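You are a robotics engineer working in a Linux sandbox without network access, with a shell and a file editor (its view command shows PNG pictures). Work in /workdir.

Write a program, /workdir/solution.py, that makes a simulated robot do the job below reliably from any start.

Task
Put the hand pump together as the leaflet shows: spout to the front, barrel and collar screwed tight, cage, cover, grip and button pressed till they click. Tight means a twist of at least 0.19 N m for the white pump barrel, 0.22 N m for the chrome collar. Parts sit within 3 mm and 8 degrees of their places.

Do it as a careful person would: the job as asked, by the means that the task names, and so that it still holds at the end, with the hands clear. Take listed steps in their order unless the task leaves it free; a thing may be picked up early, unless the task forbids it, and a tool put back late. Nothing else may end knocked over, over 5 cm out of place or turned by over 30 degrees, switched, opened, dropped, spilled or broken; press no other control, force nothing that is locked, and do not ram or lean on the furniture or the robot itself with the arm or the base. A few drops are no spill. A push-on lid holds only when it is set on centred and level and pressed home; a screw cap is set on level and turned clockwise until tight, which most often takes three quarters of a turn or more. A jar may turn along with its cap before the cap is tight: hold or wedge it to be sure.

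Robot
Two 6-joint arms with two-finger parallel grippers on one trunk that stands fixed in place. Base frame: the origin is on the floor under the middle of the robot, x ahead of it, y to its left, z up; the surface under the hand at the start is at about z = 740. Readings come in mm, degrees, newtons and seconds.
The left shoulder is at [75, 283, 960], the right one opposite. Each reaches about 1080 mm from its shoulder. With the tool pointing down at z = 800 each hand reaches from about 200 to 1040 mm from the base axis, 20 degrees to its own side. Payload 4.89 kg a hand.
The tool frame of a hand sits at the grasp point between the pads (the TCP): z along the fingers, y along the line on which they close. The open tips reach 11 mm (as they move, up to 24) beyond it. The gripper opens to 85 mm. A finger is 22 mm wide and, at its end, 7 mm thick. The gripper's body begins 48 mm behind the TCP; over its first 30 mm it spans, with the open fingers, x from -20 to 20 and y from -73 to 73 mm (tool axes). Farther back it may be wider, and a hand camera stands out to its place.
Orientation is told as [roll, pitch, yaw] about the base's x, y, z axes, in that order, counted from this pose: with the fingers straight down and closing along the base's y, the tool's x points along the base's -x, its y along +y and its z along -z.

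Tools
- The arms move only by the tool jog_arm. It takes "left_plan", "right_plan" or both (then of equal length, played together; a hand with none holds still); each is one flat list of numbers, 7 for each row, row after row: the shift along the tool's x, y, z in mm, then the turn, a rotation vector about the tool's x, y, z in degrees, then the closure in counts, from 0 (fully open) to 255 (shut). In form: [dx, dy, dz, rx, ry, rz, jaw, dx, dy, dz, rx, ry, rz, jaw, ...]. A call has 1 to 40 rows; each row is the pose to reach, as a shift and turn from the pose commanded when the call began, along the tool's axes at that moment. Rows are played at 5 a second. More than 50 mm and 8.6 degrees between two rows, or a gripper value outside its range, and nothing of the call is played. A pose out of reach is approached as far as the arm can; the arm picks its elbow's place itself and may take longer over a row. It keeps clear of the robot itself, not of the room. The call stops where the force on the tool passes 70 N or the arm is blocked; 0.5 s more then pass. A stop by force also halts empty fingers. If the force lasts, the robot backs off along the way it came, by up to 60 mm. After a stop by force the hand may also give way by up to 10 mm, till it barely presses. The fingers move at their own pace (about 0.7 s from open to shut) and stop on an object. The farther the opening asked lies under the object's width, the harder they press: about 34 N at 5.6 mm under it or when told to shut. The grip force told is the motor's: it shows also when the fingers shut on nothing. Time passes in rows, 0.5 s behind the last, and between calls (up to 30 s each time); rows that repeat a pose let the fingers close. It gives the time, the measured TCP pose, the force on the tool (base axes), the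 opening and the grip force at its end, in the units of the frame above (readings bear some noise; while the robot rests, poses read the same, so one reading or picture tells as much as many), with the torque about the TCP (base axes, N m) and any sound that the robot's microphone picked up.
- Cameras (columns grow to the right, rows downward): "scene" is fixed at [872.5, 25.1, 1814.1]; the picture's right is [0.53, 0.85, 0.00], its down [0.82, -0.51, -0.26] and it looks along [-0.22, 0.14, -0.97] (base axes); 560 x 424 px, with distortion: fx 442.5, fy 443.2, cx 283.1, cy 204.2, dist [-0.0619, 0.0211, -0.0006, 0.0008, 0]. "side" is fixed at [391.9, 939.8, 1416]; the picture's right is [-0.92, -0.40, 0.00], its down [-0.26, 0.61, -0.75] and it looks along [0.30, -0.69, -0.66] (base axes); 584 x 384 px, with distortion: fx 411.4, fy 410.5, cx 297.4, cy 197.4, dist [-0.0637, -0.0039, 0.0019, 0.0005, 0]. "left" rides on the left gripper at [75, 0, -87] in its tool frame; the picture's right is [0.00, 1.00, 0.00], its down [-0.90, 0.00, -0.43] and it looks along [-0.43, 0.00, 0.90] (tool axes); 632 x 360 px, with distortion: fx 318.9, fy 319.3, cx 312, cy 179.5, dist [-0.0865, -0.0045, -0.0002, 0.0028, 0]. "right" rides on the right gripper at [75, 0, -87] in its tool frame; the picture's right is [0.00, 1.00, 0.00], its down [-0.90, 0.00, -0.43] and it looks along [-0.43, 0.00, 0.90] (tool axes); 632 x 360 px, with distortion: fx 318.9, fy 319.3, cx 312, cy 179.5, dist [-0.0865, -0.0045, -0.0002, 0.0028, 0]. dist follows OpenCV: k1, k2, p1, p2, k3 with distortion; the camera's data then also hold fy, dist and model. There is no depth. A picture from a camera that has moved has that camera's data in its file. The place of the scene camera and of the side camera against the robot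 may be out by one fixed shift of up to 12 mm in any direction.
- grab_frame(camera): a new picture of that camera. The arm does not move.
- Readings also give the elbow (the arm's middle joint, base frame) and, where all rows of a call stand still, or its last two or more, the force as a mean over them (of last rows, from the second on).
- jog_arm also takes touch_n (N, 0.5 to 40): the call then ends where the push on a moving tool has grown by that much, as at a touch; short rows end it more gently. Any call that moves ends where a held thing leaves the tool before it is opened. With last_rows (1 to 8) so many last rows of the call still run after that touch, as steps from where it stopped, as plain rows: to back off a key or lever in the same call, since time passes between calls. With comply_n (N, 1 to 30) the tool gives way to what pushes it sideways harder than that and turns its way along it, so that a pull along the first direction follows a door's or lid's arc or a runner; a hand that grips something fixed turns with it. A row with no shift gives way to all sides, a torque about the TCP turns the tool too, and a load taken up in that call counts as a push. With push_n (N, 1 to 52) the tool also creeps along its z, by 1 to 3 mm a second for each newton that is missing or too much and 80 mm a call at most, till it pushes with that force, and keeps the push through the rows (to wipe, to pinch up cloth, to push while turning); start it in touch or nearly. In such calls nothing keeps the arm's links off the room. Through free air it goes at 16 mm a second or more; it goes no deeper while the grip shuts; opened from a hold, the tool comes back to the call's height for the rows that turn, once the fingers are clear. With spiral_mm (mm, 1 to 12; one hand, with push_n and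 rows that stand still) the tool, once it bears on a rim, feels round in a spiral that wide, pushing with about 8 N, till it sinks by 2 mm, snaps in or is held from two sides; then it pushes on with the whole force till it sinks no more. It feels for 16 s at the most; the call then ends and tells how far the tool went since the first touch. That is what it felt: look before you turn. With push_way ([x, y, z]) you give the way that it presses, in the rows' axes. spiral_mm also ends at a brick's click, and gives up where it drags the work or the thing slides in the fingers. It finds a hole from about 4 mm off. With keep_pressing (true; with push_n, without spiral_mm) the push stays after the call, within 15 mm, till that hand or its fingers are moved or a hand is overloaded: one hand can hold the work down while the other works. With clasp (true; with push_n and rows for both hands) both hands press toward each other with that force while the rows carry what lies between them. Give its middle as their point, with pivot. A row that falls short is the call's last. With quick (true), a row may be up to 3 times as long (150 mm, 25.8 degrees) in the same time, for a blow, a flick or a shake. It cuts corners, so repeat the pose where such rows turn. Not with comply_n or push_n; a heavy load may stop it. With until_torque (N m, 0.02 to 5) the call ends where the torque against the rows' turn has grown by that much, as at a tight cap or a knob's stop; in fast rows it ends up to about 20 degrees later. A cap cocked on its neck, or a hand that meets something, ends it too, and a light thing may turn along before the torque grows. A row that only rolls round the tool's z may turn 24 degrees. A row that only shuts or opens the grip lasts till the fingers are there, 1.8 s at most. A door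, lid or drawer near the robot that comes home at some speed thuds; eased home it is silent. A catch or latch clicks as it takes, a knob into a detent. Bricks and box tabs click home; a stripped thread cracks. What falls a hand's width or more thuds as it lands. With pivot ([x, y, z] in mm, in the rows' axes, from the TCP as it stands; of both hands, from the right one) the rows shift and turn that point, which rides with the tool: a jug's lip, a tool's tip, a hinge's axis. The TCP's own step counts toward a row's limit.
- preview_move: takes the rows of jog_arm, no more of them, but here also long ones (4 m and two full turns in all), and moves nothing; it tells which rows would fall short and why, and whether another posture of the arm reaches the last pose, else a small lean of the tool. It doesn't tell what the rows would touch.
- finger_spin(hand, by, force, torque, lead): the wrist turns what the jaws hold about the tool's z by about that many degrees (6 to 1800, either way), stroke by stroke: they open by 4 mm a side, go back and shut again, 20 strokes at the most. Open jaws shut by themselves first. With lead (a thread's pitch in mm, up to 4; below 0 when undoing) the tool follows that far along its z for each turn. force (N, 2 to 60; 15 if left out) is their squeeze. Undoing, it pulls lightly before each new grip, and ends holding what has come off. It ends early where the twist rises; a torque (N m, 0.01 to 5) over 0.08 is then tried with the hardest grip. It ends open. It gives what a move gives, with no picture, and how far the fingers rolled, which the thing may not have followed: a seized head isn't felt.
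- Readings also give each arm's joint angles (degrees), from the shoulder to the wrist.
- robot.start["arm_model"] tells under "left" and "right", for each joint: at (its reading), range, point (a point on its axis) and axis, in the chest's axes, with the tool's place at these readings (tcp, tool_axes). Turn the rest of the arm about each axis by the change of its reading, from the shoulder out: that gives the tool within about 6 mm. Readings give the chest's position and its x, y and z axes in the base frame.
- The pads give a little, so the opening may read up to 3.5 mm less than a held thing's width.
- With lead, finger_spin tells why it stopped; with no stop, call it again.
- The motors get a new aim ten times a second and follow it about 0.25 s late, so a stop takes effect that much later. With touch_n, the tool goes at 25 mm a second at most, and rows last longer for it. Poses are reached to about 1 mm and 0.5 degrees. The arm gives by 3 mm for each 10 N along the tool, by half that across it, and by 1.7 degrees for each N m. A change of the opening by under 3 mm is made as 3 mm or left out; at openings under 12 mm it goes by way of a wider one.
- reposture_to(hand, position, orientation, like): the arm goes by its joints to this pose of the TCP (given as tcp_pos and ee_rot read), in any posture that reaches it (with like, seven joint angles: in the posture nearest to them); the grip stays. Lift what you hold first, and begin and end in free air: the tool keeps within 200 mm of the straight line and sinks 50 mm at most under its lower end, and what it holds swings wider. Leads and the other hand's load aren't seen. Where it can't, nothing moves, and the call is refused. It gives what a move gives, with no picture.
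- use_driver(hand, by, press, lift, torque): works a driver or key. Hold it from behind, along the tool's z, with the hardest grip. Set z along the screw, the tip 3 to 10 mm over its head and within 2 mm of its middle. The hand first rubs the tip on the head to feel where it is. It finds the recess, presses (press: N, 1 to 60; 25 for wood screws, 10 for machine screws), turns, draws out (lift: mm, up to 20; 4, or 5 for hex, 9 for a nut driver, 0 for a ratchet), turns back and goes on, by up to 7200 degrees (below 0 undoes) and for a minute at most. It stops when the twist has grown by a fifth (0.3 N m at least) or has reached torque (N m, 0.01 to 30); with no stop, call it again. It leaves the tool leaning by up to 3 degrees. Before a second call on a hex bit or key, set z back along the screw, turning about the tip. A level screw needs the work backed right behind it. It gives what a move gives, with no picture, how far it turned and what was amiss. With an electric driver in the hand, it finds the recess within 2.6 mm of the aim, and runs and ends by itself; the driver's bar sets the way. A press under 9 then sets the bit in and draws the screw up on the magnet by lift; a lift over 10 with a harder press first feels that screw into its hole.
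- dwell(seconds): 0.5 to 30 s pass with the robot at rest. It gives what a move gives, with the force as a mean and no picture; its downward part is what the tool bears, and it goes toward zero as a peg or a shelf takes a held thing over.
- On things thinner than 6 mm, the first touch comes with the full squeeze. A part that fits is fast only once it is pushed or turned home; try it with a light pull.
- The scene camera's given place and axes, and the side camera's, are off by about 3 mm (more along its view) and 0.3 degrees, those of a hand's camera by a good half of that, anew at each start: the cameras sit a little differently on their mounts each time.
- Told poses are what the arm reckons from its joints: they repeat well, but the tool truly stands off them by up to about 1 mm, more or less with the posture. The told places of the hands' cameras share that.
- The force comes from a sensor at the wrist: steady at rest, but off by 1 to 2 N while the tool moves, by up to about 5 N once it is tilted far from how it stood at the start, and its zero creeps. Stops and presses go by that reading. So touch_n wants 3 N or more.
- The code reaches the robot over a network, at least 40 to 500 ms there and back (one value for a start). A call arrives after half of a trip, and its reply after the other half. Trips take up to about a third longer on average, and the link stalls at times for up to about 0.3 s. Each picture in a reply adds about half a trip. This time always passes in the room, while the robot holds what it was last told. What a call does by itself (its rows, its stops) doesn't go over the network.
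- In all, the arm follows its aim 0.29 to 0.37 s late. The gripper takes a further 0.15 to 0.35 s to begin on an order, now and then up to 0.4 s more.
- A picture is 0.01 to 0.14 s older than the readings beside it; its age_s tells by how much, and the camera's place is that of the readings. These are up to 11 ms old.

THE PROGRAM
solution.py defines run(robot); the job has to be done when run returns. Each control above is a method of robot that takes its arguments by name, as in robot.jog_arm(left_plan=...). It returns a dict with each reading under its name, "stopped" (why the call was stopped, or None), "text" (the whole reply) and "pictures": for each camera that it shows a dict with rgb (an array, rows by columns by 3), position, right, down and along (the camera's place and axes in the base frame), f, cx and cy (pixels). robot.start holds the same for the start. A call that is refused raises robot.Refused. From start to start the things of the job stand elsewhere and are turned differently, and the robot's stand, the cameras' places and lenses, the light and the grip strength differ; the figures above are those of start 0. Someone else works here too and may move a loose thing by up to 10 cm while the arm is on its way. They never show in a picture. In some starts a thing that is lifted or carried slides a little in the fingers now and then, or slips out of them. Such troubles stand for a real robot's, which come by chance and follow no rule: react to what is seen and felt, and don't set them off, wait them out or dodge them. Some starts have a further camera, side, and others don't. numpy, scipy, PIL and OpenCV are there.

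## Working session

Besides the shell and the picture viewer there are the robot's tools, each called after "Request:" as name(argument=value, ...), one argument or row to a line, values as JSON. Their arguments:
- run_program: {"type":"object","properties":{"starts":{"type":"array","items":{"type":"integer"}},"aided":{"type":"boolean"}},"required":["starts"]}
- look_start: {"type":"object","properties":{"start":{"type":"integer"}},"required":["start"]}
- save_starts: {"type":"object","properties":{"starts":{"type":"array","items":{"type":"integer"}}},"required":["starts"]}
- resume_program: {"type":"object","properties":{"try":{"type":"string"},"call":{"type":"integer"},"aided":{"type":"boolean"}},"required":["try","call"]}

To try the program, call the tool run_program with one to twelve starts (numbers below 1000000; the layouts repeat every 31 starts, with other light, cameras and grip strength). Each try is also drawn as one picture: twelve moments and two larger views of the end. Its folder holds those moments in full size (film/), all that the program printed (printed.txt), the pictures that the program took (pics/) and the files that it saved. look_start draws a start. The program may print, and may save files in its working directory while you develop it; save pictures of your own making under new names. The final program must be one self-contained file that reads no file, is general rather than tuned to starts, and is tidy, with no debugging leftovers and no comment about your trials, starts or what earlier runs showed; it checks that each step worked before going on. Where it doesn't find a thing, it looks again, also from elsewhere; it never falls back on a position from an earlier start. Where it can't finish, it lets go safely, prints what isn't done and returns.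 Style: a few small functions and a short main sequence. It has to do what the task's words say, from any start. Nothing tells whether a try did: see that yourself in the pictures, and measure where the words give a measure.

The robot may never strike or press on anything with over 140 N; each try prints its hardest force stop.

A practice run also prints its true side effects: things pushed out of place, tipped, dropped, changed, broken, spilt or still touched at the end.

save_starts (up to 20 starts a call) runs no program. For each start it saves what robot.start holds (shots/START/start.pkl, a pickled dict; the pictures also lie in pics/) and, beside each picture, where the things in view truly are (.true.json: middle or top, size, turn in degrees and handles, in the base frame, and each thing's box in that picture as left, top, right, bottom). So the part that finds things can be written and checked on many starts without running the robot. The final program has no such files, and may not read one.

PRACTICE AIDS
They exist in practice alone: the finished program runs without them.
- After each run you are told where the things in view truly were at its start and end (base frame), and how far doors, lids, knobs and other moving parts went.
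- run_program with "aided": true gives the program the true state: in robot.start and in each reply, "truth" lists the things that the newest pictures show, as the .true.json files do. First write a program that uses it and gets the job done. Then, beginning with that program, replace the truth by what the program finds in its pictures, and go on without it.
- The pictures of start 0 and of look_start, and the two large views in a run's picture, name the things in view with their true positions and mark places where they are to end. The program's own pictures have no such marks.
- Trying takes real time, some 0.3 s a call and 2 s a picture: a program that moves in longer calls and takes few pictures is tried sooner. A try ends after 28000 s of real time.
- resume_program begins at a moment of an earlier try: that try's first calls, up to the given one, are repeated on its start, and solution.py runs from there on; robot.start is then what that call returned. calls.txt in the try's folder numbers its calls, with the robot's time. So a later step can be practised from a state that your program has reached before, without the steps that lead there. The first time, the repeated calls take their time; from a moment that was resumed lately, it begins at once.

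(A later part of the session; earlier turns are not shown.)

```bash
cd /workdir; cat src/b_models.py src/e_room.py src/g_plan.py
```

```text
# ---------------------------------------------------------------- the things of the job

BOARD_COLOUR, WOOD, GREY, BLUE, GREEN, YELLOW, ORANGE, RED, UNSEEN = range(9)
HUES = np.array([(0, 0), (0.5, -0.33), (0.24, 0.02), (-0.1, 0.5), (-0.3, -0.4), (0.33, -0.75), (0.8, -0.55), (1.0, -0.05)])


ANY, BLACK, MATT, WHITE, CHROME = (-3, 3), (-3, -0.55), (-0.5, 0.25), (0.0, 3), (-0.5, 3)
SPOUT_SEAT, GASKET_WALL = 55.0, 24.3


@dataclasses.dataclass(eq=False)
class Part:
    """A pump part. Its frame has the origin at its foot and z up, as it sits in the pump."""

    name: str
    colour: int
    shade: tuple  # how light it is beside the board (natural logarithm, least and most)
    shape: Shape
    width: float  # the opening of the fingers that hold it
    hold: tuple  # lowest and highest z of the stretch that they may take
    tips: float  # z of their tips while it is fitted
    seat: float  # height of its foot over the table when it is home
    proud: float  # how much higher it may stand when it is let go
    straddle: float = 0  # the opening of the fingers that push it home
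    top: float = 0  # z at which they push, if that is not its very top
    twist: float = 0  # N m, if it is screwed on
    clicks: bool = False

    def __post_init__(self):
        self.coloured = Shape(self.shape.bodies[0]) if self.colour == ORANGE else self.shape
        self.thin = self.shape.height < 6
        self.top = self.top or np.ceil(self.shape.height)


BALL = Part("ball", BLUE, ANY, Shape(Sphere(7.9)), 16, (7, 9), 4.3, 61, 2.5, top=15.5)
CAGE = Part("cage", YELLOW, ANY, Shape(Tube(9.5, 13.1, 0, 19), Tube(0, 13.1, 19, 21.3)), 26, (1, 22), 6, 60, 3, top=21.6, clicks=True)
BARREL = Part("barrel", GREY, WHITE, Shape(Tube(14.5, 20, 0, 40), Tube(14.5, 27, 40, 45), Tube(14.5, 20, 45, 90)),
              39.5, (47, 90), 62, 50, 8, straddle=26, twist=0.45)
GASKET = Part("gasket", GREY, BLACK, Shape(Tube(20.7, 28, 0, 4)), 7, (0, 4), 0.4, 95, 48, straddle=44)
SPOUT = Part("spout", GREY, CHROME, Shape(Tube(21.5, 28, 0, 28), Tube(5, 7.5, 28, 36, SPOUT_SEAT),
                                          Hull([(x, i * y, z) for x, y in ((23.5, 15), (97, 8.5)) for i in (-1, 1) for z in (0, 28)])),
             56, (0, 28), 10, 99, 3, straddle=44, top=28)
PLUNGER = Part("plunger", ORANGE, ANY, Shape(Tube(0, 13.3, 0, 10), Tube(0, 6, 10, 98)), 12, (30, 98), 72, 82, 3)
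BUSH = Part("bush", GREY, MATT, Shape(Tube(6.6, 14.2, 0, 6.8), Tube(6.6, 18.5, 6.8, 15.6)), 36.7, (6.5, 16), 8.8, 133, 9, straddle=16)
SEAL = Part("seal", RED, ANY, Shape(Tube(6.5, 12.5, 0, 5)), 25, (0, 5), 0.4, 149, 33, straddle=15)
COLLAR = Part("collar", GREY, CHROME, Shape(Tube(20.5, 24, 0, 28), Tube(6.8, 24, 28, 34)), 48, (0, 34), 14, 127, 8.5, straddle=20, twist=0.45)
VALVE = Part("valve", GREEN, ANY, Shape(Tube(0, 4.3, 0, 7), Tube(0, 6.5, 7, 16.1), Tube(0, 5.1, 16.1, 17.6)), 13, (7, 17), 9.5, 127, 7)
COVER = Part("cover", GREY, CHROME, Shape(Tube(9, 11.9, 0, 19), Tube(0, 11.8, 19, 21.6), Tube(0, 10.5, 21.6, 23)), 24, (0, 23), 9, 127, 7, clicks=True)
GRIP = Part("grip", GREY, BLACK, Shape(Tube(6.3, 23.3, 0, 12), Tube(0, 23.3, 12, 15), Tube(16.5, 23.3, 15, 20)),
            46.5, (0, 20), 5, 168, 9, top=14, clicks=True)
BUTTON = Part("button", GREY, MATT, Shape(Tube(0, 15.7, 0, 13.6)), 32, (0, 14), 7, 182.2, 7, clicks=True)
PARTS = (BALL, CAGE, BARREL, GASKET, SPOUT, PLUNGER, BUSH, SEAL, COLLAR, VALVE, COVER, GRIP, BUTTON)

BLOCK = Shape(box((-42, 42), (-60, 60), (0, 20)))
NECK = Shape(Tube(0, 20, 40, 50), Tube(0, 14, 50, 60), Tube(6.2, 9, 60, 64))
NUT = Shape(Hull([(23.1 * np.cos(a), 23.1 * np.sin(a), z) for a in np.arange(6) * np.pi / 3 for z in (20, 40)]),
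            box((-6, 6), (-41, -20), (26, 38)))
BASE = Shape(*BLOCK.bodies, *NUT.bodies, *NECK.bodies)

BOARD = Shape(box((-150, 150), (-125, 125), (0, 8)))
NESTS = [(Shape(Tube(inner, outer, 8, top)), np.array([x, y, 0])) for x, y, inner, outer, top in
         ((-105, -80, 4.5, 8, 16), (-105, 80, 4.5, 8, 16), (-35, 80, 14, 17.5, 16), (100, -80, 13.5, 17.5, 20))]
NESTS += [(Shape(box(xs, (y - 2.5, y + 2.5), (8, 16))), np.zeros(3)) for xs, ys in
          (((-50, -20), (-9, 9)), ((20, 50), (-13, 2.5)), ((70, 130), (45, 85))) for y in ys]
LEAFLET = Shape(Hull([(x, y, z) for x, z in ((0, 0), (0, 4), (187, 265), (193, 261), (193, 0)) for y in (-210, 210)]))


def tip_reach(width):
    """How far the finger tips stand beyond the TCP."""
    return np.sqrt(57.5 ** 2 - (width / 2 - 5.5) ** 2) - 33.2


def fingers(width):
    """The fingers and their links in the tool frame."""
    pad = [(11, 0, 0), (11, 7.5, 0), (11, 0, 38), (11, 7.5, 38)]
    back = [(8, 7, 6), (8, 10.5, 14), (8, 7, 38), (8, 13, 38)]
    link = [(19.5, 1, 39), (19.5, 12, 39), (14, 29, 46), (14, 31, 55), (19.5, 31, 90), (19.5, 7 - width / 2, 90), (14, 68 - width / 2, 97)]
    return Shape(*[Hull([(i * x, side * (width / 2 + y), tip_reach(width) - behind) for x, y, behind in piece for i in (-1, 1)])
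                   for piece in (pad, back, link) for side in (-1, 1)])


# ---------------------------------------------------------------- the room

class Room:
    """What stands where."""

    def __init__(self):
        self.base = self.board = self.leaflet = self.table = self.tops = None
        self.fixtures, self.parts, self.fitted = [], {}, []
        self.false_leads, self.failed_grasps = [], []

    def furnish(self, views):
        """Finds the table and what stands on it besides the pump's parts."""
        board, others = find_boards(views)
        table, half = find_table(views)
        self.leaflet = find_leaflet(views)
        self.table = np.all(abs(into(table, level(AREA, TABLE))[..., :2]) < half + 2, -1)
        self.fixtures = [(Shape(box((half[0] + 5, half[0] + 200), (-900, 900), (0, 900))), table), (LEAFLET, self.leaflet)]
        for T, (x, y) in others:
            self.table &= ((AREA[..., 1] - T[1, 3]) * np.sign(board[1, 3] - T[1, 3]) > y + 3) | (abs(AREA[..., 0] - T[0, 3]) > x + 15)
            self.fixtures.append((Shape(box((-x, x), (-y, y), (0, 8)), box((20 - x, x - 20), (20 - y, y - 20), (8, 55))), T))
        if self.base is None:
            self.base, board = calibrate([BASE, BOARD], [find_base(views, self.table), board], views, (4, 3, 2, 2))
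        self.board = board
        self.fixtures += [(BOARD, board)] + [(shape, board @ pose(at)) for shape, at in NESTS]
        self.tops = 8 * sum(self.distance(level(AREA, TABLE + z), 1, PARTS) < 0 for z in (6, 14))

    def study(self, views):
        """Notes what stands where, from views of the whole table."""
        for view in views:
            view.label()
        self.furnish(views)
        views = [self.hide(view) for view in views]
        self.parts = {part: self.parts[part] for part in self.fitted}
        for count, least in ((3, 0.6), (6, 0)):
            self.parts.update(self.search([part for part in PARTS if part not in self.parts], views, self.table, count, least))

    def hide(self, view):
        """Leaves the leaflet and the pump out of a view's colours."""
        if self.base is not None:
            pump = [(NUT, self.base), (NECK, self.base)] + [(part.shape, self.parts[part]) for part in self.fitted]
            for shape, T in [(LEAFLET, self.leaflet)] + pump:
                view.seen[view.cover(shape, T, 3)] = UNSEEN
        return view

    def distance(self, P, horizon, without=()):
        """How far points are from the nearest thing, up to a horizon."""
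        flat = P.reshape(-1, 3)
        nearest, low, high = np.minimum(flat[:, 2] - TABLE, horizon), flat.min(0), flat.max(0)
        things = self.fixtures + [(BASE, self.base)] * (self.base is not None)
        for shape, T in things + [(part.shape, T) for part, T in self.parts.items() if part not in without]:
            corners = carry(T, shape.corners)
            least, most = corners.min(0) - horizon - 1, corners.max(0) + horizon + 1
            if np.all(least < high) and np.all(most > low):
                near = np.all((flat > least) & (flat < most), 1)
                nearest[near] = np.minimum(nearest[near], shape.distance(into(T, flat[near])))
        return nearest.reshape(P.shape[:-1])

    def search(self, parts, views, region, count, least=0.6):
        """The poses of those of the parts that the views show in a region, off the places of the others."""
        region = region & self.table
        for other, T in self.parts.items():
            if other not in parts:
                region[region] = other.shape.distance(into(T, level(AREA[region], carry(T, other.shape.middle)[2]))) > 2
        rests = {lift: region & grown(self.tops == lift, 12) for lift in (0, 8, 16)}
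        found = candidates(parts, views, rests, count) if parts and region.any() else []
        return assign([(score - self.doubt(part, T), part, T) for score, part, T in found], least)

    def doubt(self, part, T):
        """How much it speaks against a pose that a close look has failed to find the part there."""
        return 0.5 * sum(other is part and norm(carry(T, part.shape.middle) - place) < 20 for other, place in self.false_leads)

    def around(self, part, radius):
        return norm(AREA - carry(self.parts[part], part.coloured.middle)[:2]) < radius

    def inspect(self, part, views):
        """Whether close views show a part about where it was; notes its pose if so."""
        lifts = np.unique(self.tops[self.around(part, part.shape.radius + 4)])
        guesses = [self.parts[part], *self.search([part], views, self.around(part, 25), 2).values()]
        score, T = max((examine(part, T, views, lifts) for T in guesses), key=lambda option: option[0])
        twin = {BUSH: BUTTON, BUTTON: BUSH}.get(part)
        if twin in self.loose() and examine(twin, T, views, lifts)[0] > max(score, 0.3):
            self.parts[part], self.parts[twin] = self.parts[twin], T
            return False
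        if score > 0.25:
            self.parts[part] = T
        else:
            self.false_leads.append((part, carry(self.parts[part], part.shape.middle)))
        return score > 0.25

    def review(self, views):
        """Follows loose parts that the views show to have left their places."""
        for part in self.loose():
            T = self.parts[part]
            near = [view for view in views if np.all(view.colours(carry(T, part.shape.corners)) != UNSEEN)]
            if near and likeness(part, T, near) < -0.3:
                self.parts.update(self.search([part], views, self.around(part, 125), 3, 1.5))

    def loose(self):
        return [part for part in self.parts if part not in self.fitted]

    def top(self, T):
        """The height over the table of the lowest top round a place."""
        return self.tops[norm(AREA - T[:2, 3]) < 40].min(initial=8)

    def home(self, part):
        """The pose of a part in the finished pump."""
        T = shifted(self.base, part.seat * UP)
        if part in (VALVE, COVER):
            T[:2, 3] = carry(self.parts[SPOUT], [SPOUT_SEAT, 0, 0])[:2]
        return T @ pose([0, 0, 0], about("z", 181.5 * (part is SPOUT)))

    def standoff(self, part):
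        """How high a part stands over its place on the pump; infinite if it is elsewhere."""
        off = self.parts.get(part, np.eye(4))[:3, 3] - self.home(part)[:3, 3]
        return off[2] if norm(off[:2]) < 12 and off[2] > -10 else np.inf

    def threaded(self, part):
        return part.twist and self.standoff(part) < part.proud

    def drop(self, part):
        """Notes that a part has fallen onto the table from where it was."""
        self.parts[part] = rested(part, carry(self.parts[part], part.shape.middle)[:2], np.eye(3), 0)

    def entry(self, part):
        """The height of the top of the pump over which a part has to go."""
        home = self.home(part)
        under = [other for other in self.fitted if norm(self.parts[other][:2, 3] - home[:2, 3]) < 10]
        return max([self.parts[other][2, 3] + other.shape.height for other in under] + [home[2, 3] + 8])

    def crowded(self, xy):
        """Whether the finished pump would leave the hand no room over some places."""
        spout = self.home(SPOUT)
        return SPOUT.shape.distance(into(spout, level(xy, spout[2, 3] + 10))) < 58

    def spots(self, part, arms):
        """Free level places that the arms reach, for setting a part down, best first."""
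        taken = np.any([self.distance(level(AREA, TABLE + self.tops + z), 1, [part]) < 0.9 for z in (2, 12, 24)], 0)
        free = np.maximum(*[depth(self.table & ~taken & (self.tops == lift)) for lift in (0, 8)])
        worth = np.minimum(free - 0.6 * part.shape.radius, 45) - 1e3 * (free < 0.6 * part.shape.radius + 8)
        worth -= 1e3 * grown(self.crowded(AREA), 10) + norm(AREA - self.parts[part][:2, 3]) / 20
        for arm in arms:
            worth -= np.abs(norm(AREA - arm.pan[:2]) - 680) ** 2 / 1200 + 1e3 * (norm(AREA - arm.pan[:2]) > 880)
        worth += np.minimum(self.distance(level(AREA, TABLE + 90), 90, [part]), 90) / 4
        found = peaks(worth, level(AREA, TABLE + self.tops), 8)
        return np.reshape([spot for score, spot in found if score > -500], (-1, 3))


# ---------------------------------------------------------------- planning

HOVER, LIFT = 50.0, 35.0


def vantage(arm, point, part, views=(), back=70):
    """A tool pose from which the camera sees a point well, and otherwise than the views so far; None if there is none."""
    options = grid(range(0, 360, 15), (0, 12, 24, 36, 46), (back, back + 30, back + 70))
    R = turn(np.outer(options[:, 1], np.cross(unit((point - arm.pan) * [1, 1, 0]), UP))) @ about("z", options[:, 0]) @ DOWN
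    T = pose(point - options[:, 2:] * R[:, :, 2], R)
    eyes = carry(T, CAMERA[None, :3, 3])[:, 0]
    cost = abs(arm.spin(T) - arm.spin(arm.aim)) / 120 + abs(arm.spin(T)) / 300 + options[:, 1] / 30 + options[:, 2] / 50
    cost += np.maximum(angle(eyes - point, UP) - 35, 0) / 10
    for view in views:
        cost += np.maximum(43 - angle(eyes - point, view.frame[:3, 3] - point), 0) / 6
    sights = point + np.linspace(0.15, 0.8, 14)[:, None, None] * (eyes - point)
    cost += np.maximum(12 - arm.room.distance(sights, 12, [part]).min(0), 0) / 4
    cost[(arm.reach(T) < 8) | (arm.clearance(T, OPEN, horizon=20) < 18)] = np.inf
    return T[cost.argmin()] if cost.min() < np.inf else None


def grasp_poses(part, lean, height, aside, deep):
    """Tool poses in a part's frame that take its axis at a height, so far beside the pads' middle and behind their tips."""
    R = about("y", lean) @ DOWN
    return pose(np.outer(height, UP) - aside[:, None] * R[:, :, 0] + (deep - tip_reach(part.width))[:, None] * R[:, :, 2], R)


def wall_grasps():
    """The soft gasket is pinched by its wall with a corner of the pads, since their whole width could wedge in it."""
    lean = np.array([-20.0, 20, -30, 30])
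    side, none = np.sign(lean), np.zeros(4)
    G = shifted(grasp_poses(GASKET, lean, none + GASKET.tips, -11 * side, none), np.c_[4 * side, none + GASKET_WALL, none])
    return G, 1 - abs(lean) / 200


def fitting_grasps(part):
    """The grasps along its axis with which a part goes onto the pump, and their merits."""
    if part is GASKET:
        return wall_grasps()
    higher, aside = grid((0, 1.2, 2.5, 4, 7), (0, -3.5, 3.5, -7, 7)).T
    higher, aside = (values[part.tips + higher < part.hold[1] - 2] for values in (higher, aside))
    return grasp_poses(part, 0 * aside, part.tips + higher, aside, 0 * aside), 1 - 0.1 * higher - 0.05 * abs(aside)


@functools.cache
def moving_grasps(part):
    """Grasps from all sides that hold a part well enough to move it, and their merits."""
    if part is GASKET:
        return wall_grasps()
    low, high = part.hold
    heights = np.linspace(low, high, 2 + int((high - low) / 14) + 1)[1:-1]
    options = grid(np.arange(-180, 180, 7.5), heights, (-8, -4, 0, 4, 8), (0.5, 1.5, 2.5, 3.5, 4.5, 6, 8, 10, 13, 17))
    G = grasp_poses(part, *options.T)
    line = carry(np.linalg.inv(G), np.outer(np.linspace(low, high, 25)[1::2], UP))
    inside = np.minimum(11 - abs(line[..., 0]), tip_reach(part.width) - line[..., 2])
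    merit = np.minimum(np.clip(inside / 3.5, 0, 1).mean(1) * (high - low) / min(high - low, 14), 1)
    merit -= abs(options[:, 1] - part.shape.middle[2]) / 200 + abs(options[:, 2]) / 150
    G, merit = G[merit > 0.15], merit[merit > 0.15]
    points = finger_points(round(part.width + 4))[::2]
    free = np.concatenate([part.shape.distance(carry(some, points)).min(1) for some in np.array_split(G, 40)]) > 0.5
    return G[free], merit[free]


def ease(arm, part, T, opening):
    """How easily the hand gets to a stack of poses and away again: 0 at best."""
    around = np.stack([T, backed(T, 3), backed(T, 20), backed(T, HOVER), shifted(T, LIFT * UP)])
    reach = arm.reach(around).min(0)
    score = np.full(len(T), -np.inf)
    if np.any(reach > 6):
        T, around, reach, within = T[reach > 6], around[:, reach > 6], reach[reach > 6], reach > 6
        gaps = arm.clearance(around, opening, [part], 4)
        score[within] = np.where(gaps.min(0) < 0.1, -np.inf, -0.2 * np.maximum(3 - gaps[1:].min(0), 0))
        score[within] -= (180 - tilt(T)) / 120 + abs(arm.spin(T)) / 900 + np.maximum(25 - reach, 0) / 100
    return score


def opening_for(part):
    return part.width + 11


def plan(arm, part, grasps, places, worth):
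    """The best way to take a part from where it lies to one of the places.

    Gives the grasp for taking it, the same grasp as it counts at the place (a round part may turn), and the place.
    """
    G, merit = grasps
    tips = grid((-11, 11), (-part.width / 2 - 7, part.width / 2 + 7), [tip_reach(part.width)])
    floor = TABLE + 8 * ((places[0, 2, 3] - foot_drop(part.shape, places[0, :3, :3]) - TABLE + 1) // 8)
    if part is not SPOUT:
        usable = (tilt(places[0] @ G) > 124) & (carry(places[0] @ G, tips)[..., 2].min(1) > floor + 0.2)
        G, merit = G[usable], merit[usable]
    T, rolls = arm.room.parts[part], pose([0, 0, 0], about("z", np.arange(0, 360, 15.0)))
    turned = (rolls[:, None] @ G).reshape(-1, 4, 4)
    there, tools = turned if part is SPOUT else np.tile(G, (len(rolls), 1, 1)), T @ turned
    merit = np.tile(merit, len(rolls))
    for failed in arm.room.failed_grasps:
        merit = merit - 0.3 * (norm((tools - failed)[:, :3, :3].reshape(-1, 9)) < 0.5)
    rough = merit - (360 - tilt(tools) - tilt(places[0] @ there)) / 120 + np.random.default_rng(0).uniform(0, 0.25, len(merit))
    rough[(arm.reach(tools) < 8) | (tilt(places[0] @ there) < 124)] = -np.inf
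    rough[carry(tools, tips)[..., 2].min(1) < TABLE + arm.room.top(T)] = -np.inf
    order = np.argsort(-rough)[:np.sum(rough > -np.inf)]
    best = (-np.inf, None)
    for batch in np.split(order[:2400], range(300, min(len(order), 2400), 300)):
        if len(batch) and best[1] is None:
            score = merit[batch] + ease(arm, part, tools[batch], opening_for(part))
            score[part.shape.distance(carry(turned[batch], finger_points(round(opening_for(part))))).min(1) < 2.5] = -np.inf
            for k in np.argsort(-score)[:24]:
                if score[k] > best[0]:
                    total = score[k] + worth + ease(arm, part, places @ there[batch[k]], opening_for(part))
                    if total.max() > best[0]:
                        best = (total.max(), (turned[batch[k]], there[batch[k]], places[total.argmax()]))
    return best


def resting_places(part, spots, upright, shoulder):
    """Stacks of poses for a part at the spots, upright or lying with its top toward a shoulder, and their worth."""
    yaws = np.arange(0, 360, 30.0) if upright else np.arange(-100, 101, 25.0)
    toward = np.degrees(np.arctan2(*(shoulder - spots)[:, 1::-1].T))
    worth = -np.add.outer(0.03 * np.arange(len(spots)), abs(yaws) / 300 * (not upright)).ravel()
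    lying = {BARREL: 99.0, PLUNGER: 94.7}.get(part, 90.0)
    for R in [np.eye(3)] if upright else [about("y", lying), about("z", 180.0) @ about("y", -lying)]:
        turns = about("z", np.add.outer(toward, yaws)) @ R
        for fall in (0,) if upright else (0, 5):
            middle = spots[:, None] + UP * (foot_drop(part.shape, R) + R[2] @ part.shape.middle + fall)
            yield pose(middle - turns @ part.shape.middle, turns).reshape(-1, 4, 4), worth - fall / 20


def plan_move(arms, part):
    """How to bring a part upright into the left arm's reach, or else a step nearer to that: arm, grasps and place."""
    for upright in (True, False):
        for arm in arms:
            if norm(arm.room.parts[part][:2, 3] - arm.pan[:2]) < 1120:
                spots = arm.room.spots(part, {arms[0], arm})
                options = [plan(arm, part, moving_grasps(part), *places)
                           for places in resting_places(part, spots, upright, arms[0].pan) if len(spots)]
                yield from [(score - 2 * (not upright), arm, way) for score, way in options if way]
```

```bash
cd /workdir; cat src/c_vision.py; cat dev/ev_hold.py dev/t_gasket.py dev/debug.py dev/build.py
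```

```text
# ---------------------------------------------------------------- pictures

CAMERA = pose([75, 0, -87], np.array([[0, 1, 0], [-0.9027, 0, -0.4303], [-0.4303, 0, 0.9027]]).T)


def sample(image, uv, how=cv2.INTER_LINEAR, outside=0):
    flat = np.ascontiguousarray(uv, np.float32).reshape(-1, 2)
    rows = np.resize(flat, (len(flat) // 1024 + 1, 1024, 2))
    out = cv2.remap(image, rows, None, how, borderMode=cv2.BORDER_CONSTANT, borderValue=outside)
    return out.reshape((-1,) + image.shape[2:])[:len(flat)].reshape(uv.shape[:-1] + image.shape[2:])


class Camera:
    """A hand camera: its place on the tool, and the hue in which it shows the board."""

    def __init__(self):
        self.mount, self.tint = CAMERA, np.zeros(2)

    def balance(self, views):
        hues = np.vstack([view.hue[::4, ::4][view.free[::4, ::4]] for view in views])
        self.tint = np.median(hues[hues[:, 0] - hues[:, 1] > 0.55], 0) - HUES[WOOD]
        for spread in (0.15, 0.08):
            near = hues[norm(hues - self.tint) < spread]
            self.tint = np.median(near, 0) if len(near) > 500 else self.tint
        for view in views:
            view.label()


class View:
    """A picture of a hand camera, with the pose of the tool and the fingers' opening."""

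    def __init__(self, picture, camera, tool, width):
        self.camera, self.tool, self.fingers = camera, tool, fingers(width)
        self.focal, self.centre = np.array([picture["f"], picture["fy"]]), np.array([picture["cx"], picture["cy"]])
        self.lens = picture["dist"]
        rgb = picture["rgb"].astype(np.float32)
        self.tones = np.sqrt(cv2.GaussianBlur(rgb, (0, 0), 0.7) / 255 + 0.01)
        logs = cv2.GaussianBlur(np.log(rgb + 2), (0, 0), 0.7)
        self.hue, self.light = logs[..., ::2] - logs[..., 1:2], logs[..., 1].copy()
        self.glare = logs.min(-1) > np.log(225)
        self.free = ~self.cover(self.fingers, tool, 2)
        self.label()

    @property
    def frame(self):
        return self.tool @ self.camera.mount

    def label(self):
        red, blue = np.moveaxis(self.hue - self.camera.tint.astype(np.float32), -1, 0)
        labels = np.argmin([(red - r) ** 2 + 0.36 * (blue - b) ** 2 for r, b in HUES.tolist()], 0)
        self.seen = np.select([~self.free, self.glare], [UNSEEN, GREY], labels).astype(np.uint8)

    def contrast(self):
        """How much of an edge runs through each pixel, from 0 to 1."""
        rise = sum(np.sum(np.gradient(self.tones, axis=axis) ** 2, -1) for axis in (0, 1))
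        return cv2.GaussianBlur(rise / (rise + 0.02 ** 2) * self.free, (0, 0), 1)

    def bend(self, x, y):
        k1, k2, p1, p2 = map(float, self.lens[:4])
        r2 = np.minimum(x * x + y * y, 2.5)
        s = 1 + (k1 + k2 * r2) * r2 + 2 * p1 * y + 2 * p2 * x
        return np.stack([x * s + p2 * r2, y * s + p1 * r2], -1)

    def project(self, points):
        frame = self.frame
        x, y, z = frame[:3, :3].T @ np.reshape(points, (-1, 3)).T - (frame[:3, 3] @ frame[:3, :3])[:, None]
        z = np.maximum(z, 1)
        return (self.bend(x / z, y / z) * self.focal + self.centre).reshape(np.shape(points)[:-1] + (2,))

    def cover(self, shape, T, grow):
        """The pixels that a shape takes up."""
        mask = np.zeros(self.light.shape, np.uint8)
        for body in shape.bodies:
            ends, t = carry(T, body.corners), np.linspace(0, 1, 6)[:, None, None, None]
            points = (ends[:, None] * t + ends[None] * (1 - t)).reshape(-1, 3)
            points = points[into(self.frame, points)[:, 2] > 15]
            if len(points):
                cv2.fillConvexPoly(mask, cv2.convexHull(self.project(points).round().clip(-2e3, 2e3).astype(np.int32)), 1)
        return cv2.dilate(mask, np.ones((2 * grow + 1, 2 * grow + 1))) > 0

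    def colours(self, points):
        return sample(self.seen, self.project(points), cv2.INTER_NEAREST, UNSEEN)

    def lightness(self, points):
        return sample(self.light, self.project(points), outside=5)

    def scale(self, point):
        """Millimetres to a pixel at a point."""
        return norm(point - self.frame[:3, 3]) / self.focal[0]

    def outline(self, shape, T, border, hiding=()):
        """The points of a shape's outline that show, with their pixels and the normals in the picture."""
        eye, middle = self.frame[:3, 3], carry(T, shape.middle)
        P, along = shape.outline(into(T, eye), max(2.2 * self.scale(middle), shape.radius / 25))
        P, along = carry(T, P), along @ T[:3, :3].T
        uv = self.project(P)
        shows = np.all((uv > border) & (uv < np.array(self.light.shape[::-1]) - border - 1), 1)
        for other, where in hiding:
            shows &= ~other.blocks(into(where, P), into(where, eye))
        if not self.clear(uv[shows]):
            shows &= ~self.fingers.blocks(into(self.tool, P), into(self.tool, eye), -0.5)
        P, uv = P[shows], uv[shows]
        return P, uv, unit(self.project(P + 0.1 * along[shows]) - uv)[:, ::-1] * [1, -1]

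    def overlay(self, shape, T, shifts):
        """How well the outline lies on edges after each of some shifts of the shape."""
        P, _, normal = self.outline(shape, T, 2)
        uv = self.project(P + shifts[:, None])
        rise = np.sum((sample(self.tones, uv + 0.6 * normal) - sample(self.tones, uv - 0.6 * normal)) ** 2, -1)
        return np.sum(rise / (rise + 0.03 ** 2), 1) / (len(P) + 1)

    def edges(self, shape, T, reach, hiding):
        """Looks across the shape's outline for edges: points, normals, offsets (pixels) and strengths."""
        P, uv, normal = self.outline(shape, T, reach + 2, hiding)
        steps = np.arange(-reach - 1, reach + 1.01, 0.5)
        tones = sample(self.tones, uv[:, None] + steps[:, None] * normal[:, None])
        rise = norm(tones[:, 2:] - tones[:, :-2])
        peaks = rise[:, 1:-1] * (rise[:, 1:-1] >= np.maximum(rise[:, 2:], rise[:, :-2]))
        k = np.argmax(np.sqrt(peaks) * np.exp(-0.7 * (steps[2:-2] / reach) ** 2), 1)
        before, at, after = (rise[np.arange(len(k)), k + i] for i in range(3))
        offset = steps[k + 2] + (0.25 * (after - before) / np.maximum(2 * at - before - after, 1e-6)).clip(-0.5, 0.5)
        strength = peaks[np.arange(len(k)), k] ** 2
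        return P, normal, offset, strength / (strength + 0.02 ** 2)

    def clear(self, uv):
        return not len(uv) or self.free[uv[:, 1].astype(int), uv[:, 0].astype(int)].all()

    def sensitivity(self, P, normal):
        """Pixels along the normal for each millimetre that the points shift."""
        uv = self.project(P)
        return np.stack([np.sum((self.project(P + 0.1 * axis) - uv) * normal, 1) for axis in np.eye(3)], 1) * 10


def nudge(T, step, pivot):
    """A pose after a small shift (mm) and turn (degrees) about a pivot."""
    R = turn(step[3:])
    return pose(pivot + step[:3] - R @ pivot, R) @ T


def levers(arms, J):
    return np.c_[J, np.radians(np.cross(arms, J))]


def edge_equations(view, shape, T, reach, hiding=()):
    """Weighted rows that tie a shift and turn of the shape to the edges in a view."""
    P, normal, offset, strength = view.edges(shape, T, reach, hiding)
    J = view.sensitivity(P, normal)
    weight = 0.5 * np.sqrt(strength / (1 + (2.5 * offset / reach) ** 2))
    return P, J * weight[:, None], offset * weight


def fit(shape, T, views, spread, reaches=(5, 4, 3, 2, 2), axes=np.eye(3), hiding=()):
    """Moves a shape onto the pictures' edges; spread is how far it may shift and turn along the axes."""
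    prior = np.kron(np.eye(2), axes.T) / np.array(spread, float)[:, None]
    moved = np.zeros(6)
    for reach in reaches:
        pivot, rows, wanted = carry(T, shape.middle), [prior], [-prior @ moved]
        for view in views:
            P, J, offset = edge_equations(view, shape, T, reach, hiding)
            rows.append(levers(P - pivot, J))
            wanted.append(offset)
        step = np.linalg.lstsq(np.vstack(rows), np.concatenate(wanted), rcond=None)[0]
        T, moved = nudge(T, step, pivot), moved + step
    return T


def centre_camera(shape, T, views):
    """Searches the sideways shifts of a thing and of the camera on its hand that suit views from all round."""
    span, options = np.arange(-14, 14.1, 0.7), grid(*[np.arange(-7, 7.1, 1)] * 4)
    score = 0
    for view in views:
        scores = view.overlay(shape, T, grid(span, span, [0])).reshape(len(span), -1).astype(np.float32)
        shifts = options[:, :2] - options[:, 2:] @ view.tool[:2, :2].T
        score = score + sample(cv2.GaussianBlur(scores, (0, 0), 0.7), (shifts[:, ::-1] - span[0]) / 0.7)
    thing, camera = np.c_[options[score.argmax()].reshape(2, 2), np.zeros(2)]
    views[0].camera.mount = shifted(views[0].camera.mount, camera)
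    return shifted(T, thing)


def calibrate(shapes, poses, views, reaches):
    """Fits the cameras' mounts together with the poses of things that stand on the table."""
    cameras = list(dict.fromkeys(view.camera for view in views))
    prior = np.diag(1 / np.array([2, 2, 2, 0.2, 0.2, 0.2] * len(cameras) + [20, 20, 0.1, 0.02, 0.02, 10] * len(shapes)))
    for reach in reaches:
        moved = [departure(camera.mount, CAMERA) for camera in cameras] + [np.eye(6)[2] * (T[2, 3] - TABLE) for T in poses]
        rows, wanted = [prior], [-prior @ np.concatenate(moved)]
        for view, (k, shape) in itertools.product(views, enumerate(shapes)):
            P, J, offset = edge_equations(view, shape, poses[k], reach)
            row, on_tool = np.zeros((len(P), len(moved), 6)), J @ view.tool[:3, :3]
            row[:, len(cameras) + k] = levers(P - poses[k][:3, 3], J)
            row[:, cameras.index(view.camera)] = -levers(into(view.tool, P) - view.camera.mount[:3, 3], on_tool)
            rows.append(row.reshape(-1, len(prior)))
            wanted.append(offset)
        steps = np.linalg.lstsq(np.vstack(rows), np.concatenate(wanted), rcond=None)[0].reshape(-1, 6)
        for camera, step in zip(cameras, steps):
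            camera.mount = nudge(camera.mount, step, camera.mount[:3, 3])
        poses = [nudge(T, step, T[:3, 3]) for T, step in zip(poses, steps[len(cameras):])]
    return poses


def edge_support(shape, T, views, hiding=()):
    """The share of the outline that lies on edges of the pictures."""
    found = [view.edges(shape, T, 2, hiding)[2:] for view in views]
    hits = np.concatenate([strength * np.exp(-(offset / 1.2) ** 2) for offset, strength in found] + [np.zeros(10)])
    return hits.mean()
import sys,os; sys.path[:0]=['/workdir/dev']
from lib import *
want=os.environ.get('P','gasket').split(',')
class A: pass
for run in sorted(glob.glob('/workdir/runs/%s*'%os.environ.get('RUNS','02[89]'))):
    run=run.split('/')[-1]; V,info,room,at=recorded(run)
    for n,e in info.items():
        if e['by']!='check_hold' or (e['load'][0] not in want and want!=['all']): continue
        part=PART[e['load'][0]]; v=V[n]; a=A(); a.load=(part,e['load'][1]); a.tool=e['tool']; a.look=lambda: v
        check_hold(a); U=a.tool@a.load[1]; T=a.tool@e['load'][1]; t=e['truth'].get(part.name)
        if t is None: continue
        err=carry(U,part.shape.middle)-t['centre']; err0=carry(T,part.shape.middle)-t['centre']
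        if want==['all'] and max(norm(err),norm(err0))<2 and (part is BALL or abs(tilt(U)-t['tilt'])<2.5): continue
        print(run[:3],run[9:],n,part.name,'lean %3.0f'%(np.degrees(np.arcsin(e['load'][1][0,2]))),'before',err0.round(1),'after',err.round(1),'tilt %.0f/%d'%(tilt(U),t['tilt']),'sup %.2f>%.2f'%(edge_support(part.shape,T,[v]),edge_support(part.shape,U,[v])))
def _tell(arm, tag):
    arm.robot.grab_frame(camera='left')
    t=_S['truth']; _say('PEEK', tag, {k:t['gasket'][k] for k in ('centre','tilt','yaw')})
def install(arms, part):
    if part in arms[0].room.fitted: return
    left, room = arms[0], arms[0].room
    home=room.parts[GASKET]=room.home(GASKET)
    for yaw in YAWS:
        down=from_above(home,4,W,yaw)
        left.travel(shifted(down,60*UP),W); left.slide(shifted(down,50*UP))
        left.slide(shifted(down,-5*UP),7,3.5); _tell(left,f'yaw {yaw} height %.1f'%(left.tool[2,3]-down[2,3]))
        left.slide(shifted(down,60*UP)); _tell(left,'after')
        if _S['truth']['gasket']['centre'][2]<845: break
    raise SystemExit
tighten=lambda *a:None
import pickle, time, traceback, base64, zlib
np.set_printoptions(precision=1, suppress=True, linewidth=200)
_NAMES = {'blue valve ball':'ball','black gasket':'gasket','chrome spout':'spout','green outlet valve':'valve','orange plunger':'plunger','grey guide bush':'bush','red rod seal':'seal','yellow ball cage':'cage','white pump barrel':'barrel','chrome valve cover':'cover','chrome collar':'collar','black ribbed grip':'grip','grey grip button':'button'}
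_S = dict(n=0, t=0.0, truth={}, views=[], snaps={}, last='')
_log = open('log.txt', 'w')
def _say(*a):
    print(f"[{_S['n']} {_S['t']:.0f}s]", *a, file=_log, flush=True)
class _Spy:
    def __init__(s, robot):
        s.robot, s.start, s.Refused = robot, robot.start, robot.Refused
        s.note(robot.start)
    def note(s, r):
        _S['t'] = r.get('t', _S['t'])
        for t in r.get('truth') or []:
            _S['truth'][_NAMES.get(t['name'], t['name'])] = t
    def __getattr__(s, name):
        def call(**kw):
            _S['n'] += 1; _S['last'] = name
            try: r = getattr(s.robot, name)(**kw)
            except s.Refused as e:
                _say('REFUSED', name, e, kw); raise
            s.note(r)
            if name == 'grab_frame':
                _S['pic'] = dict(r['pictures'][kw['camera']]); _S['pic']['rgb'] = cv2.imencode('.png', _S['pic']['rgb'])[1]
            else:
                side = kw.get('hand') or ('left' if 'left_plan' in kw else 'right')
                opts = {k: v for k, v in kw.items() if 'plan' not in k and k != 'hand'}
                extra = [l for l in r['text'].split('\n') if any(w in l for w in ('heard', 'reach', 'spiral', 'sank', 'felt', 'rolled'))]
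                _say('     .', name[:3], side[0], len(kw.get(side + '_plan', [])) // 7, opts or '', np.array(r[side + '_tcp_pos']), np.array(r[side + '_ee_rot']), 'F', np.array(r[side + '_contact_force']), 'w', r[side + '_grip_width'], r[side + '_grasp_force'], (r['stopped'] or '')[:110], *extra)
            return r
        return call
def _err(part, T):
    t = _S['truth'].get(part.name)
    c = carry(T, part.shape.middle)
    return f"{part.name} at {c} tilt {tilt(T):.1f}" + (f" err {c - t['centre']} true tilt {t['tilt']}" if t else '')
def _state(arms):
    room = arms[0].room
    return dict(board=room.board, base=room.base, leaflet=room.leaflet, table=room.table, tops=room.tops,
                fixtures=[([b.corners if isinstance(b, Hull) else (b.inner, b.outer, b.low, b.high) for b in sh.bodies], U) for sh, U in room.fixtures],
                parts={p.name: U for p, U in room.parts.items()}, fitted=[p.name for p in room.fitted],
                arms=[dict(mount=a.camera.mount, tint=a.camera.tint, aim=a.aim, opening=a.opening, load=a.load and (a.load[0].name, a.load[1])) for a in arms])
def _restore(arms, d):
    room = arms[0].room; P = {p.name: p for p in PARTS}
    room.board = d.get('board')
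    room.base, room.leaflet, room.table, room.tops = d['base'], d['leaflet'], d['table'], d['tops']
    room.fixtures = [(Shape(*[Tube(*b) if isinstance(b, tuple) else Hull(b) for b in bs]), U) for bs, U in d['fixtures']]
    room.parts = {P[k]: U for k, U in d['parts'].items()}; room.fitted = [P[k] for k in d['fitted']]
    for a, e in zip(arms, d['arms']):
        a.camera.mount, a.camera.tint, a.aim, a.opening = e['mount'], e['tint'], e['aim'], e['opening']
        a.load = e['load'] and (P[e['load'][0]], e['load'][1])
def _wrap(name, before=None, after=None):
    if name not in globals(): return
    f = globals()[name]
    def g(*a, **k):
        if before: before(*a, **k)
        try: r = f(*a, **k)
        except (Trouble, Lost) as e:
            if not hasattr(e, 'told'):
                e.told = True; _say('!! TROUBLE', e, [x.name for x in traceback.extract_tb(e.__traceback__) if x.name != 'g'])
            raise
        if after: after(r, *a, **k)
        return r
    globals()[name] = g
def _look(self, _f=Arm.look):
    v = _f(self)
    _S['views'].append(dict(n=_S['n'], pic=_S['pic'], side=self.side, tool=self.tool, width=self.width, mount=self.camera.mount, tint=self.camera.tint, truth=dict(_S['truth']),
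                            parts={p.name: U for p, U in self.room.parts.items()}, load=self.load and (self.load[0].name, self.load[1]), by=[x.name for x in traceback.extract_stack() if x.name != 'g'][-2]))
    return v
Arm.look = _look
def _snap(arms, part):
    _S['snaps'][_S['n']] = _state(arms); _say('==== INSTALL', part.name, 'last', _S['last']); _dump()
def _dump():
    pickle.dump(dict(views=_S['views'], snaps=_S['snaps']), open('rec.pkl', 'wb'))
_wrap('install', _snap)
_wrap('survey', None, lambda r, arms, *a: _say('survey found', len(arms[0].room.parts)))
_wrap('get_bearings', None, lambda r, arms, *a: (_say('bearings', *['\n      ' + _err(p, T) for p, T in arms[0].room.parts.items()]), _S['snaps'].update({_S['n']: _state(arms)})))
_wrap('sight_in', None, lambda r, arm, *a: _say('axis', arm.side, r[:3, 3].round(2).tolist(), 'yaw %.2f' % departure(r, np.eye(4))[5], 'mount', departure(arm.camera.mount, CAMERA).round(2).tolist()))
_wrap('locate', None, lambda r, arms, part, *a: _say('located', _err(part, arms[0].room.parts[part])))
_wrap('examine', None, lambda r, part, *a: _say('  examine %.2f' % r[0], _err(part, r[1])))
_wrap('sight_spout', None, lambda r, arms: _say('spout yaw %.1f' % r, 'seat', carry(arms[0].room.parts[SPOUT], [SPOUT_SEAT, 0, 0]), _S['truth'].get('spout', {}).get('yaw')))
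_wrap('make_room'); _wrap('fetch'); _wrap('move')
def _review(self, views, _f=Room.review):
    old = dict(self.parts); _f(self, views)
    for p, T in self.parts.items():
        if T is not old.get(p): _say('REVIEW moved', _err(p, T))
Room.review = _review
_wrap('pick', lambda arm, part, grasp, *a: _say('pick', arm.side, part.name, 'lean %.0f tool tilt %.0f' % (180 - tilt(grasp), 180 - tilt(arm.room.parts[part] @ grasp)), grasp[:3, 3]))
_wrap('check_hold', lambda arm, *a: _S.update(held=arm.load[1]), lambda r, arm, *a: _say('  hold', _err(arm.load[0], arm.tool @ arm.load[1]), 'changed', departure(arm.load[1], _S['held'])))
_wrap('set_down', lambda arm, place: _say('set_down', arm.side, place[:3, 3], 'tilt %.0f' % tilt(place)))
_wrap('seat', lambda arm, part: _say('seat', part.name), lambda r, arm, part: _say('seated', part.name, arm.load and departure(arm.tool @ arm.load[1], arm.room.home(part))[:3]))
_wrap('tighten', lambda arm, part: _say('tighten', part.name))
_wrap('push_home', None, lambda r, arm, part: _say('PUSHED', part.name, '%.1f' % arm.room.standoff(part), 'clicked', arm.clicked))
_wrap('recover', lambda arm: _say('recover', arm.side))
RESUME = None
ONLY = None
_run = run
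def run(robot):
    robot = _Spy(robot)
    try:
        if RESUME:
            n, d = pickle.loads(zlib.decompress(base64.b64decode(RESUME))); _S['n'] = n
            globals()['get_bearings'] = lambda arms: _restore(arms, d)
            if d['fitted']: globals()['make_room'] = lambda arms: None
            globals()['install'] = (lambda f: lambda arms, part: None if part in arms[0].room.fitted else f(arms, part))(install)
        if ONLY:
            def stop(arms, part, f=install):
                if PARTS.index(part) > [p.name for p in PARTS].index(ONLY): raise SystemExit
                f(arms, part)
            globals()['install'] = stop
        _run(robot)
    except SystemExit:
        pass
    except BaseException:
        _say(traceback.format_exc()); raise
    finally:
        _say('END cpu', round(time.process_time())); _dump()
import sys,glob,pickle,base64,zlib
s=''.join(open(f).read() for f in sorted(glob.glob('/workdir/src/*.py')))
for extra in sys.argv[1:]:
    if '@' in extra:   # try@call : resume state
        t,n=extra.split('@'); d=pickle.load(open(f'/workdir/runs/{t}/rec.pkl','rb'))['snaps'][int(n)]
        s+='\nRESUME=%r\n'%base64.b64encode(zlib.compress(pickle.dumps((int(n),d)))).decode()
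    else: s+='\n\n'+(open(f'/workdir/dev/{extra}.py').read() if '=' not in extra else extra+'\n')
open('/workdir/solution.py','w').write(s); compile(s,'solution.py','exec'); print(len(s.split('\n')),'lines')
```

```bash
cd /workdir; cat dev/ed.py; ls runs | tr '\n' ' '; time P=gasket RUNS='0[23][23891]' python3 dev/ev_hold.py
```

```text
import glob
def sub(f,a,b):
    f,=glob.glob('/workdir/src/'+f+'*'); s=open(f).read(); assert s.count(a)==1,(f,s.count(a),a); open(f,'w').write(s.replace(a,b))
003_start0 004_start0 005_start0 006_start0 007_start0 008_start0 009_start0 010_start0 011_start0 012_start0 013_start0 014_start0 015_start0 016_start0 017_start1 017_start10 017_start11 017_start12 017_start2 017_start3 017_start4 017_start5 017_start6 017_start7 017_start8 017_start9 018_start13 018_start14 018_start15 018_start16 018_start17 018_start18 018_start19 018_start20 018_start21 018_start22 018_start23 018_start24 019_start0 019_start25 019_start26 019_start27 019_start28 019_start29 019_start30 020_start0 020_start1 021_start0 022_start0 023_start0 023_start1 023_start2 023_start3 024_start13 024_start14 024_start20 024_start29 024_start4 024_start8 024_start9 025_start0 025_start12 025_start13 025_start14 025_start20 025_start25 025_start26 025_start27 025_start29 025_start4 026_start29 026_start31 026_start39 026_start40 026_start44 026_start45 026_start48 026_start51 026_start54 026_start59 027_start0 028_start0 028_start1 028_start2 028_start3 028_start7 028_start8 029_start10 029_start11 029_start12 029_start13 029_start14 029_start15 029_start16 029_start17 029_start18 029_start19 029_start8 029_start9 030_start9 031_start9 032_start11 032_start15 032_start16 032_start4 032_start5 032_start6 033_start18 033_start20 033_start21 033_start22 033_start23 033_start24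 033_start25 033_start26 034_start23 035_start23 Traceback (most recent call last):
  File "/workdir/dev/ev_hold.py", line 6, in <module>
    run=run.split('/')[-1]; V,info,room,at=recorded(run)
                                           ~~~~~~~~^^^^^
  File "/workdir/dev/lib.py", line 34, in recorded
    d=pickle.load(open(f'/workdir/runs/{run}/rec.pkl','rb')); room=Room(); cams={'left':Camera(),'right':Camera()}; views={}
                  ~~~~^^^^^^^^^^^^^^^^^^^^^^^^^^^^^^^^^^^^^
FileNotFoundError: [Errno 2] No such file or directory: '/workdir/runs/021_start0/rec.pkl'

real	0m0.417s
user	0m0.559s
sys	0m0.047s
```

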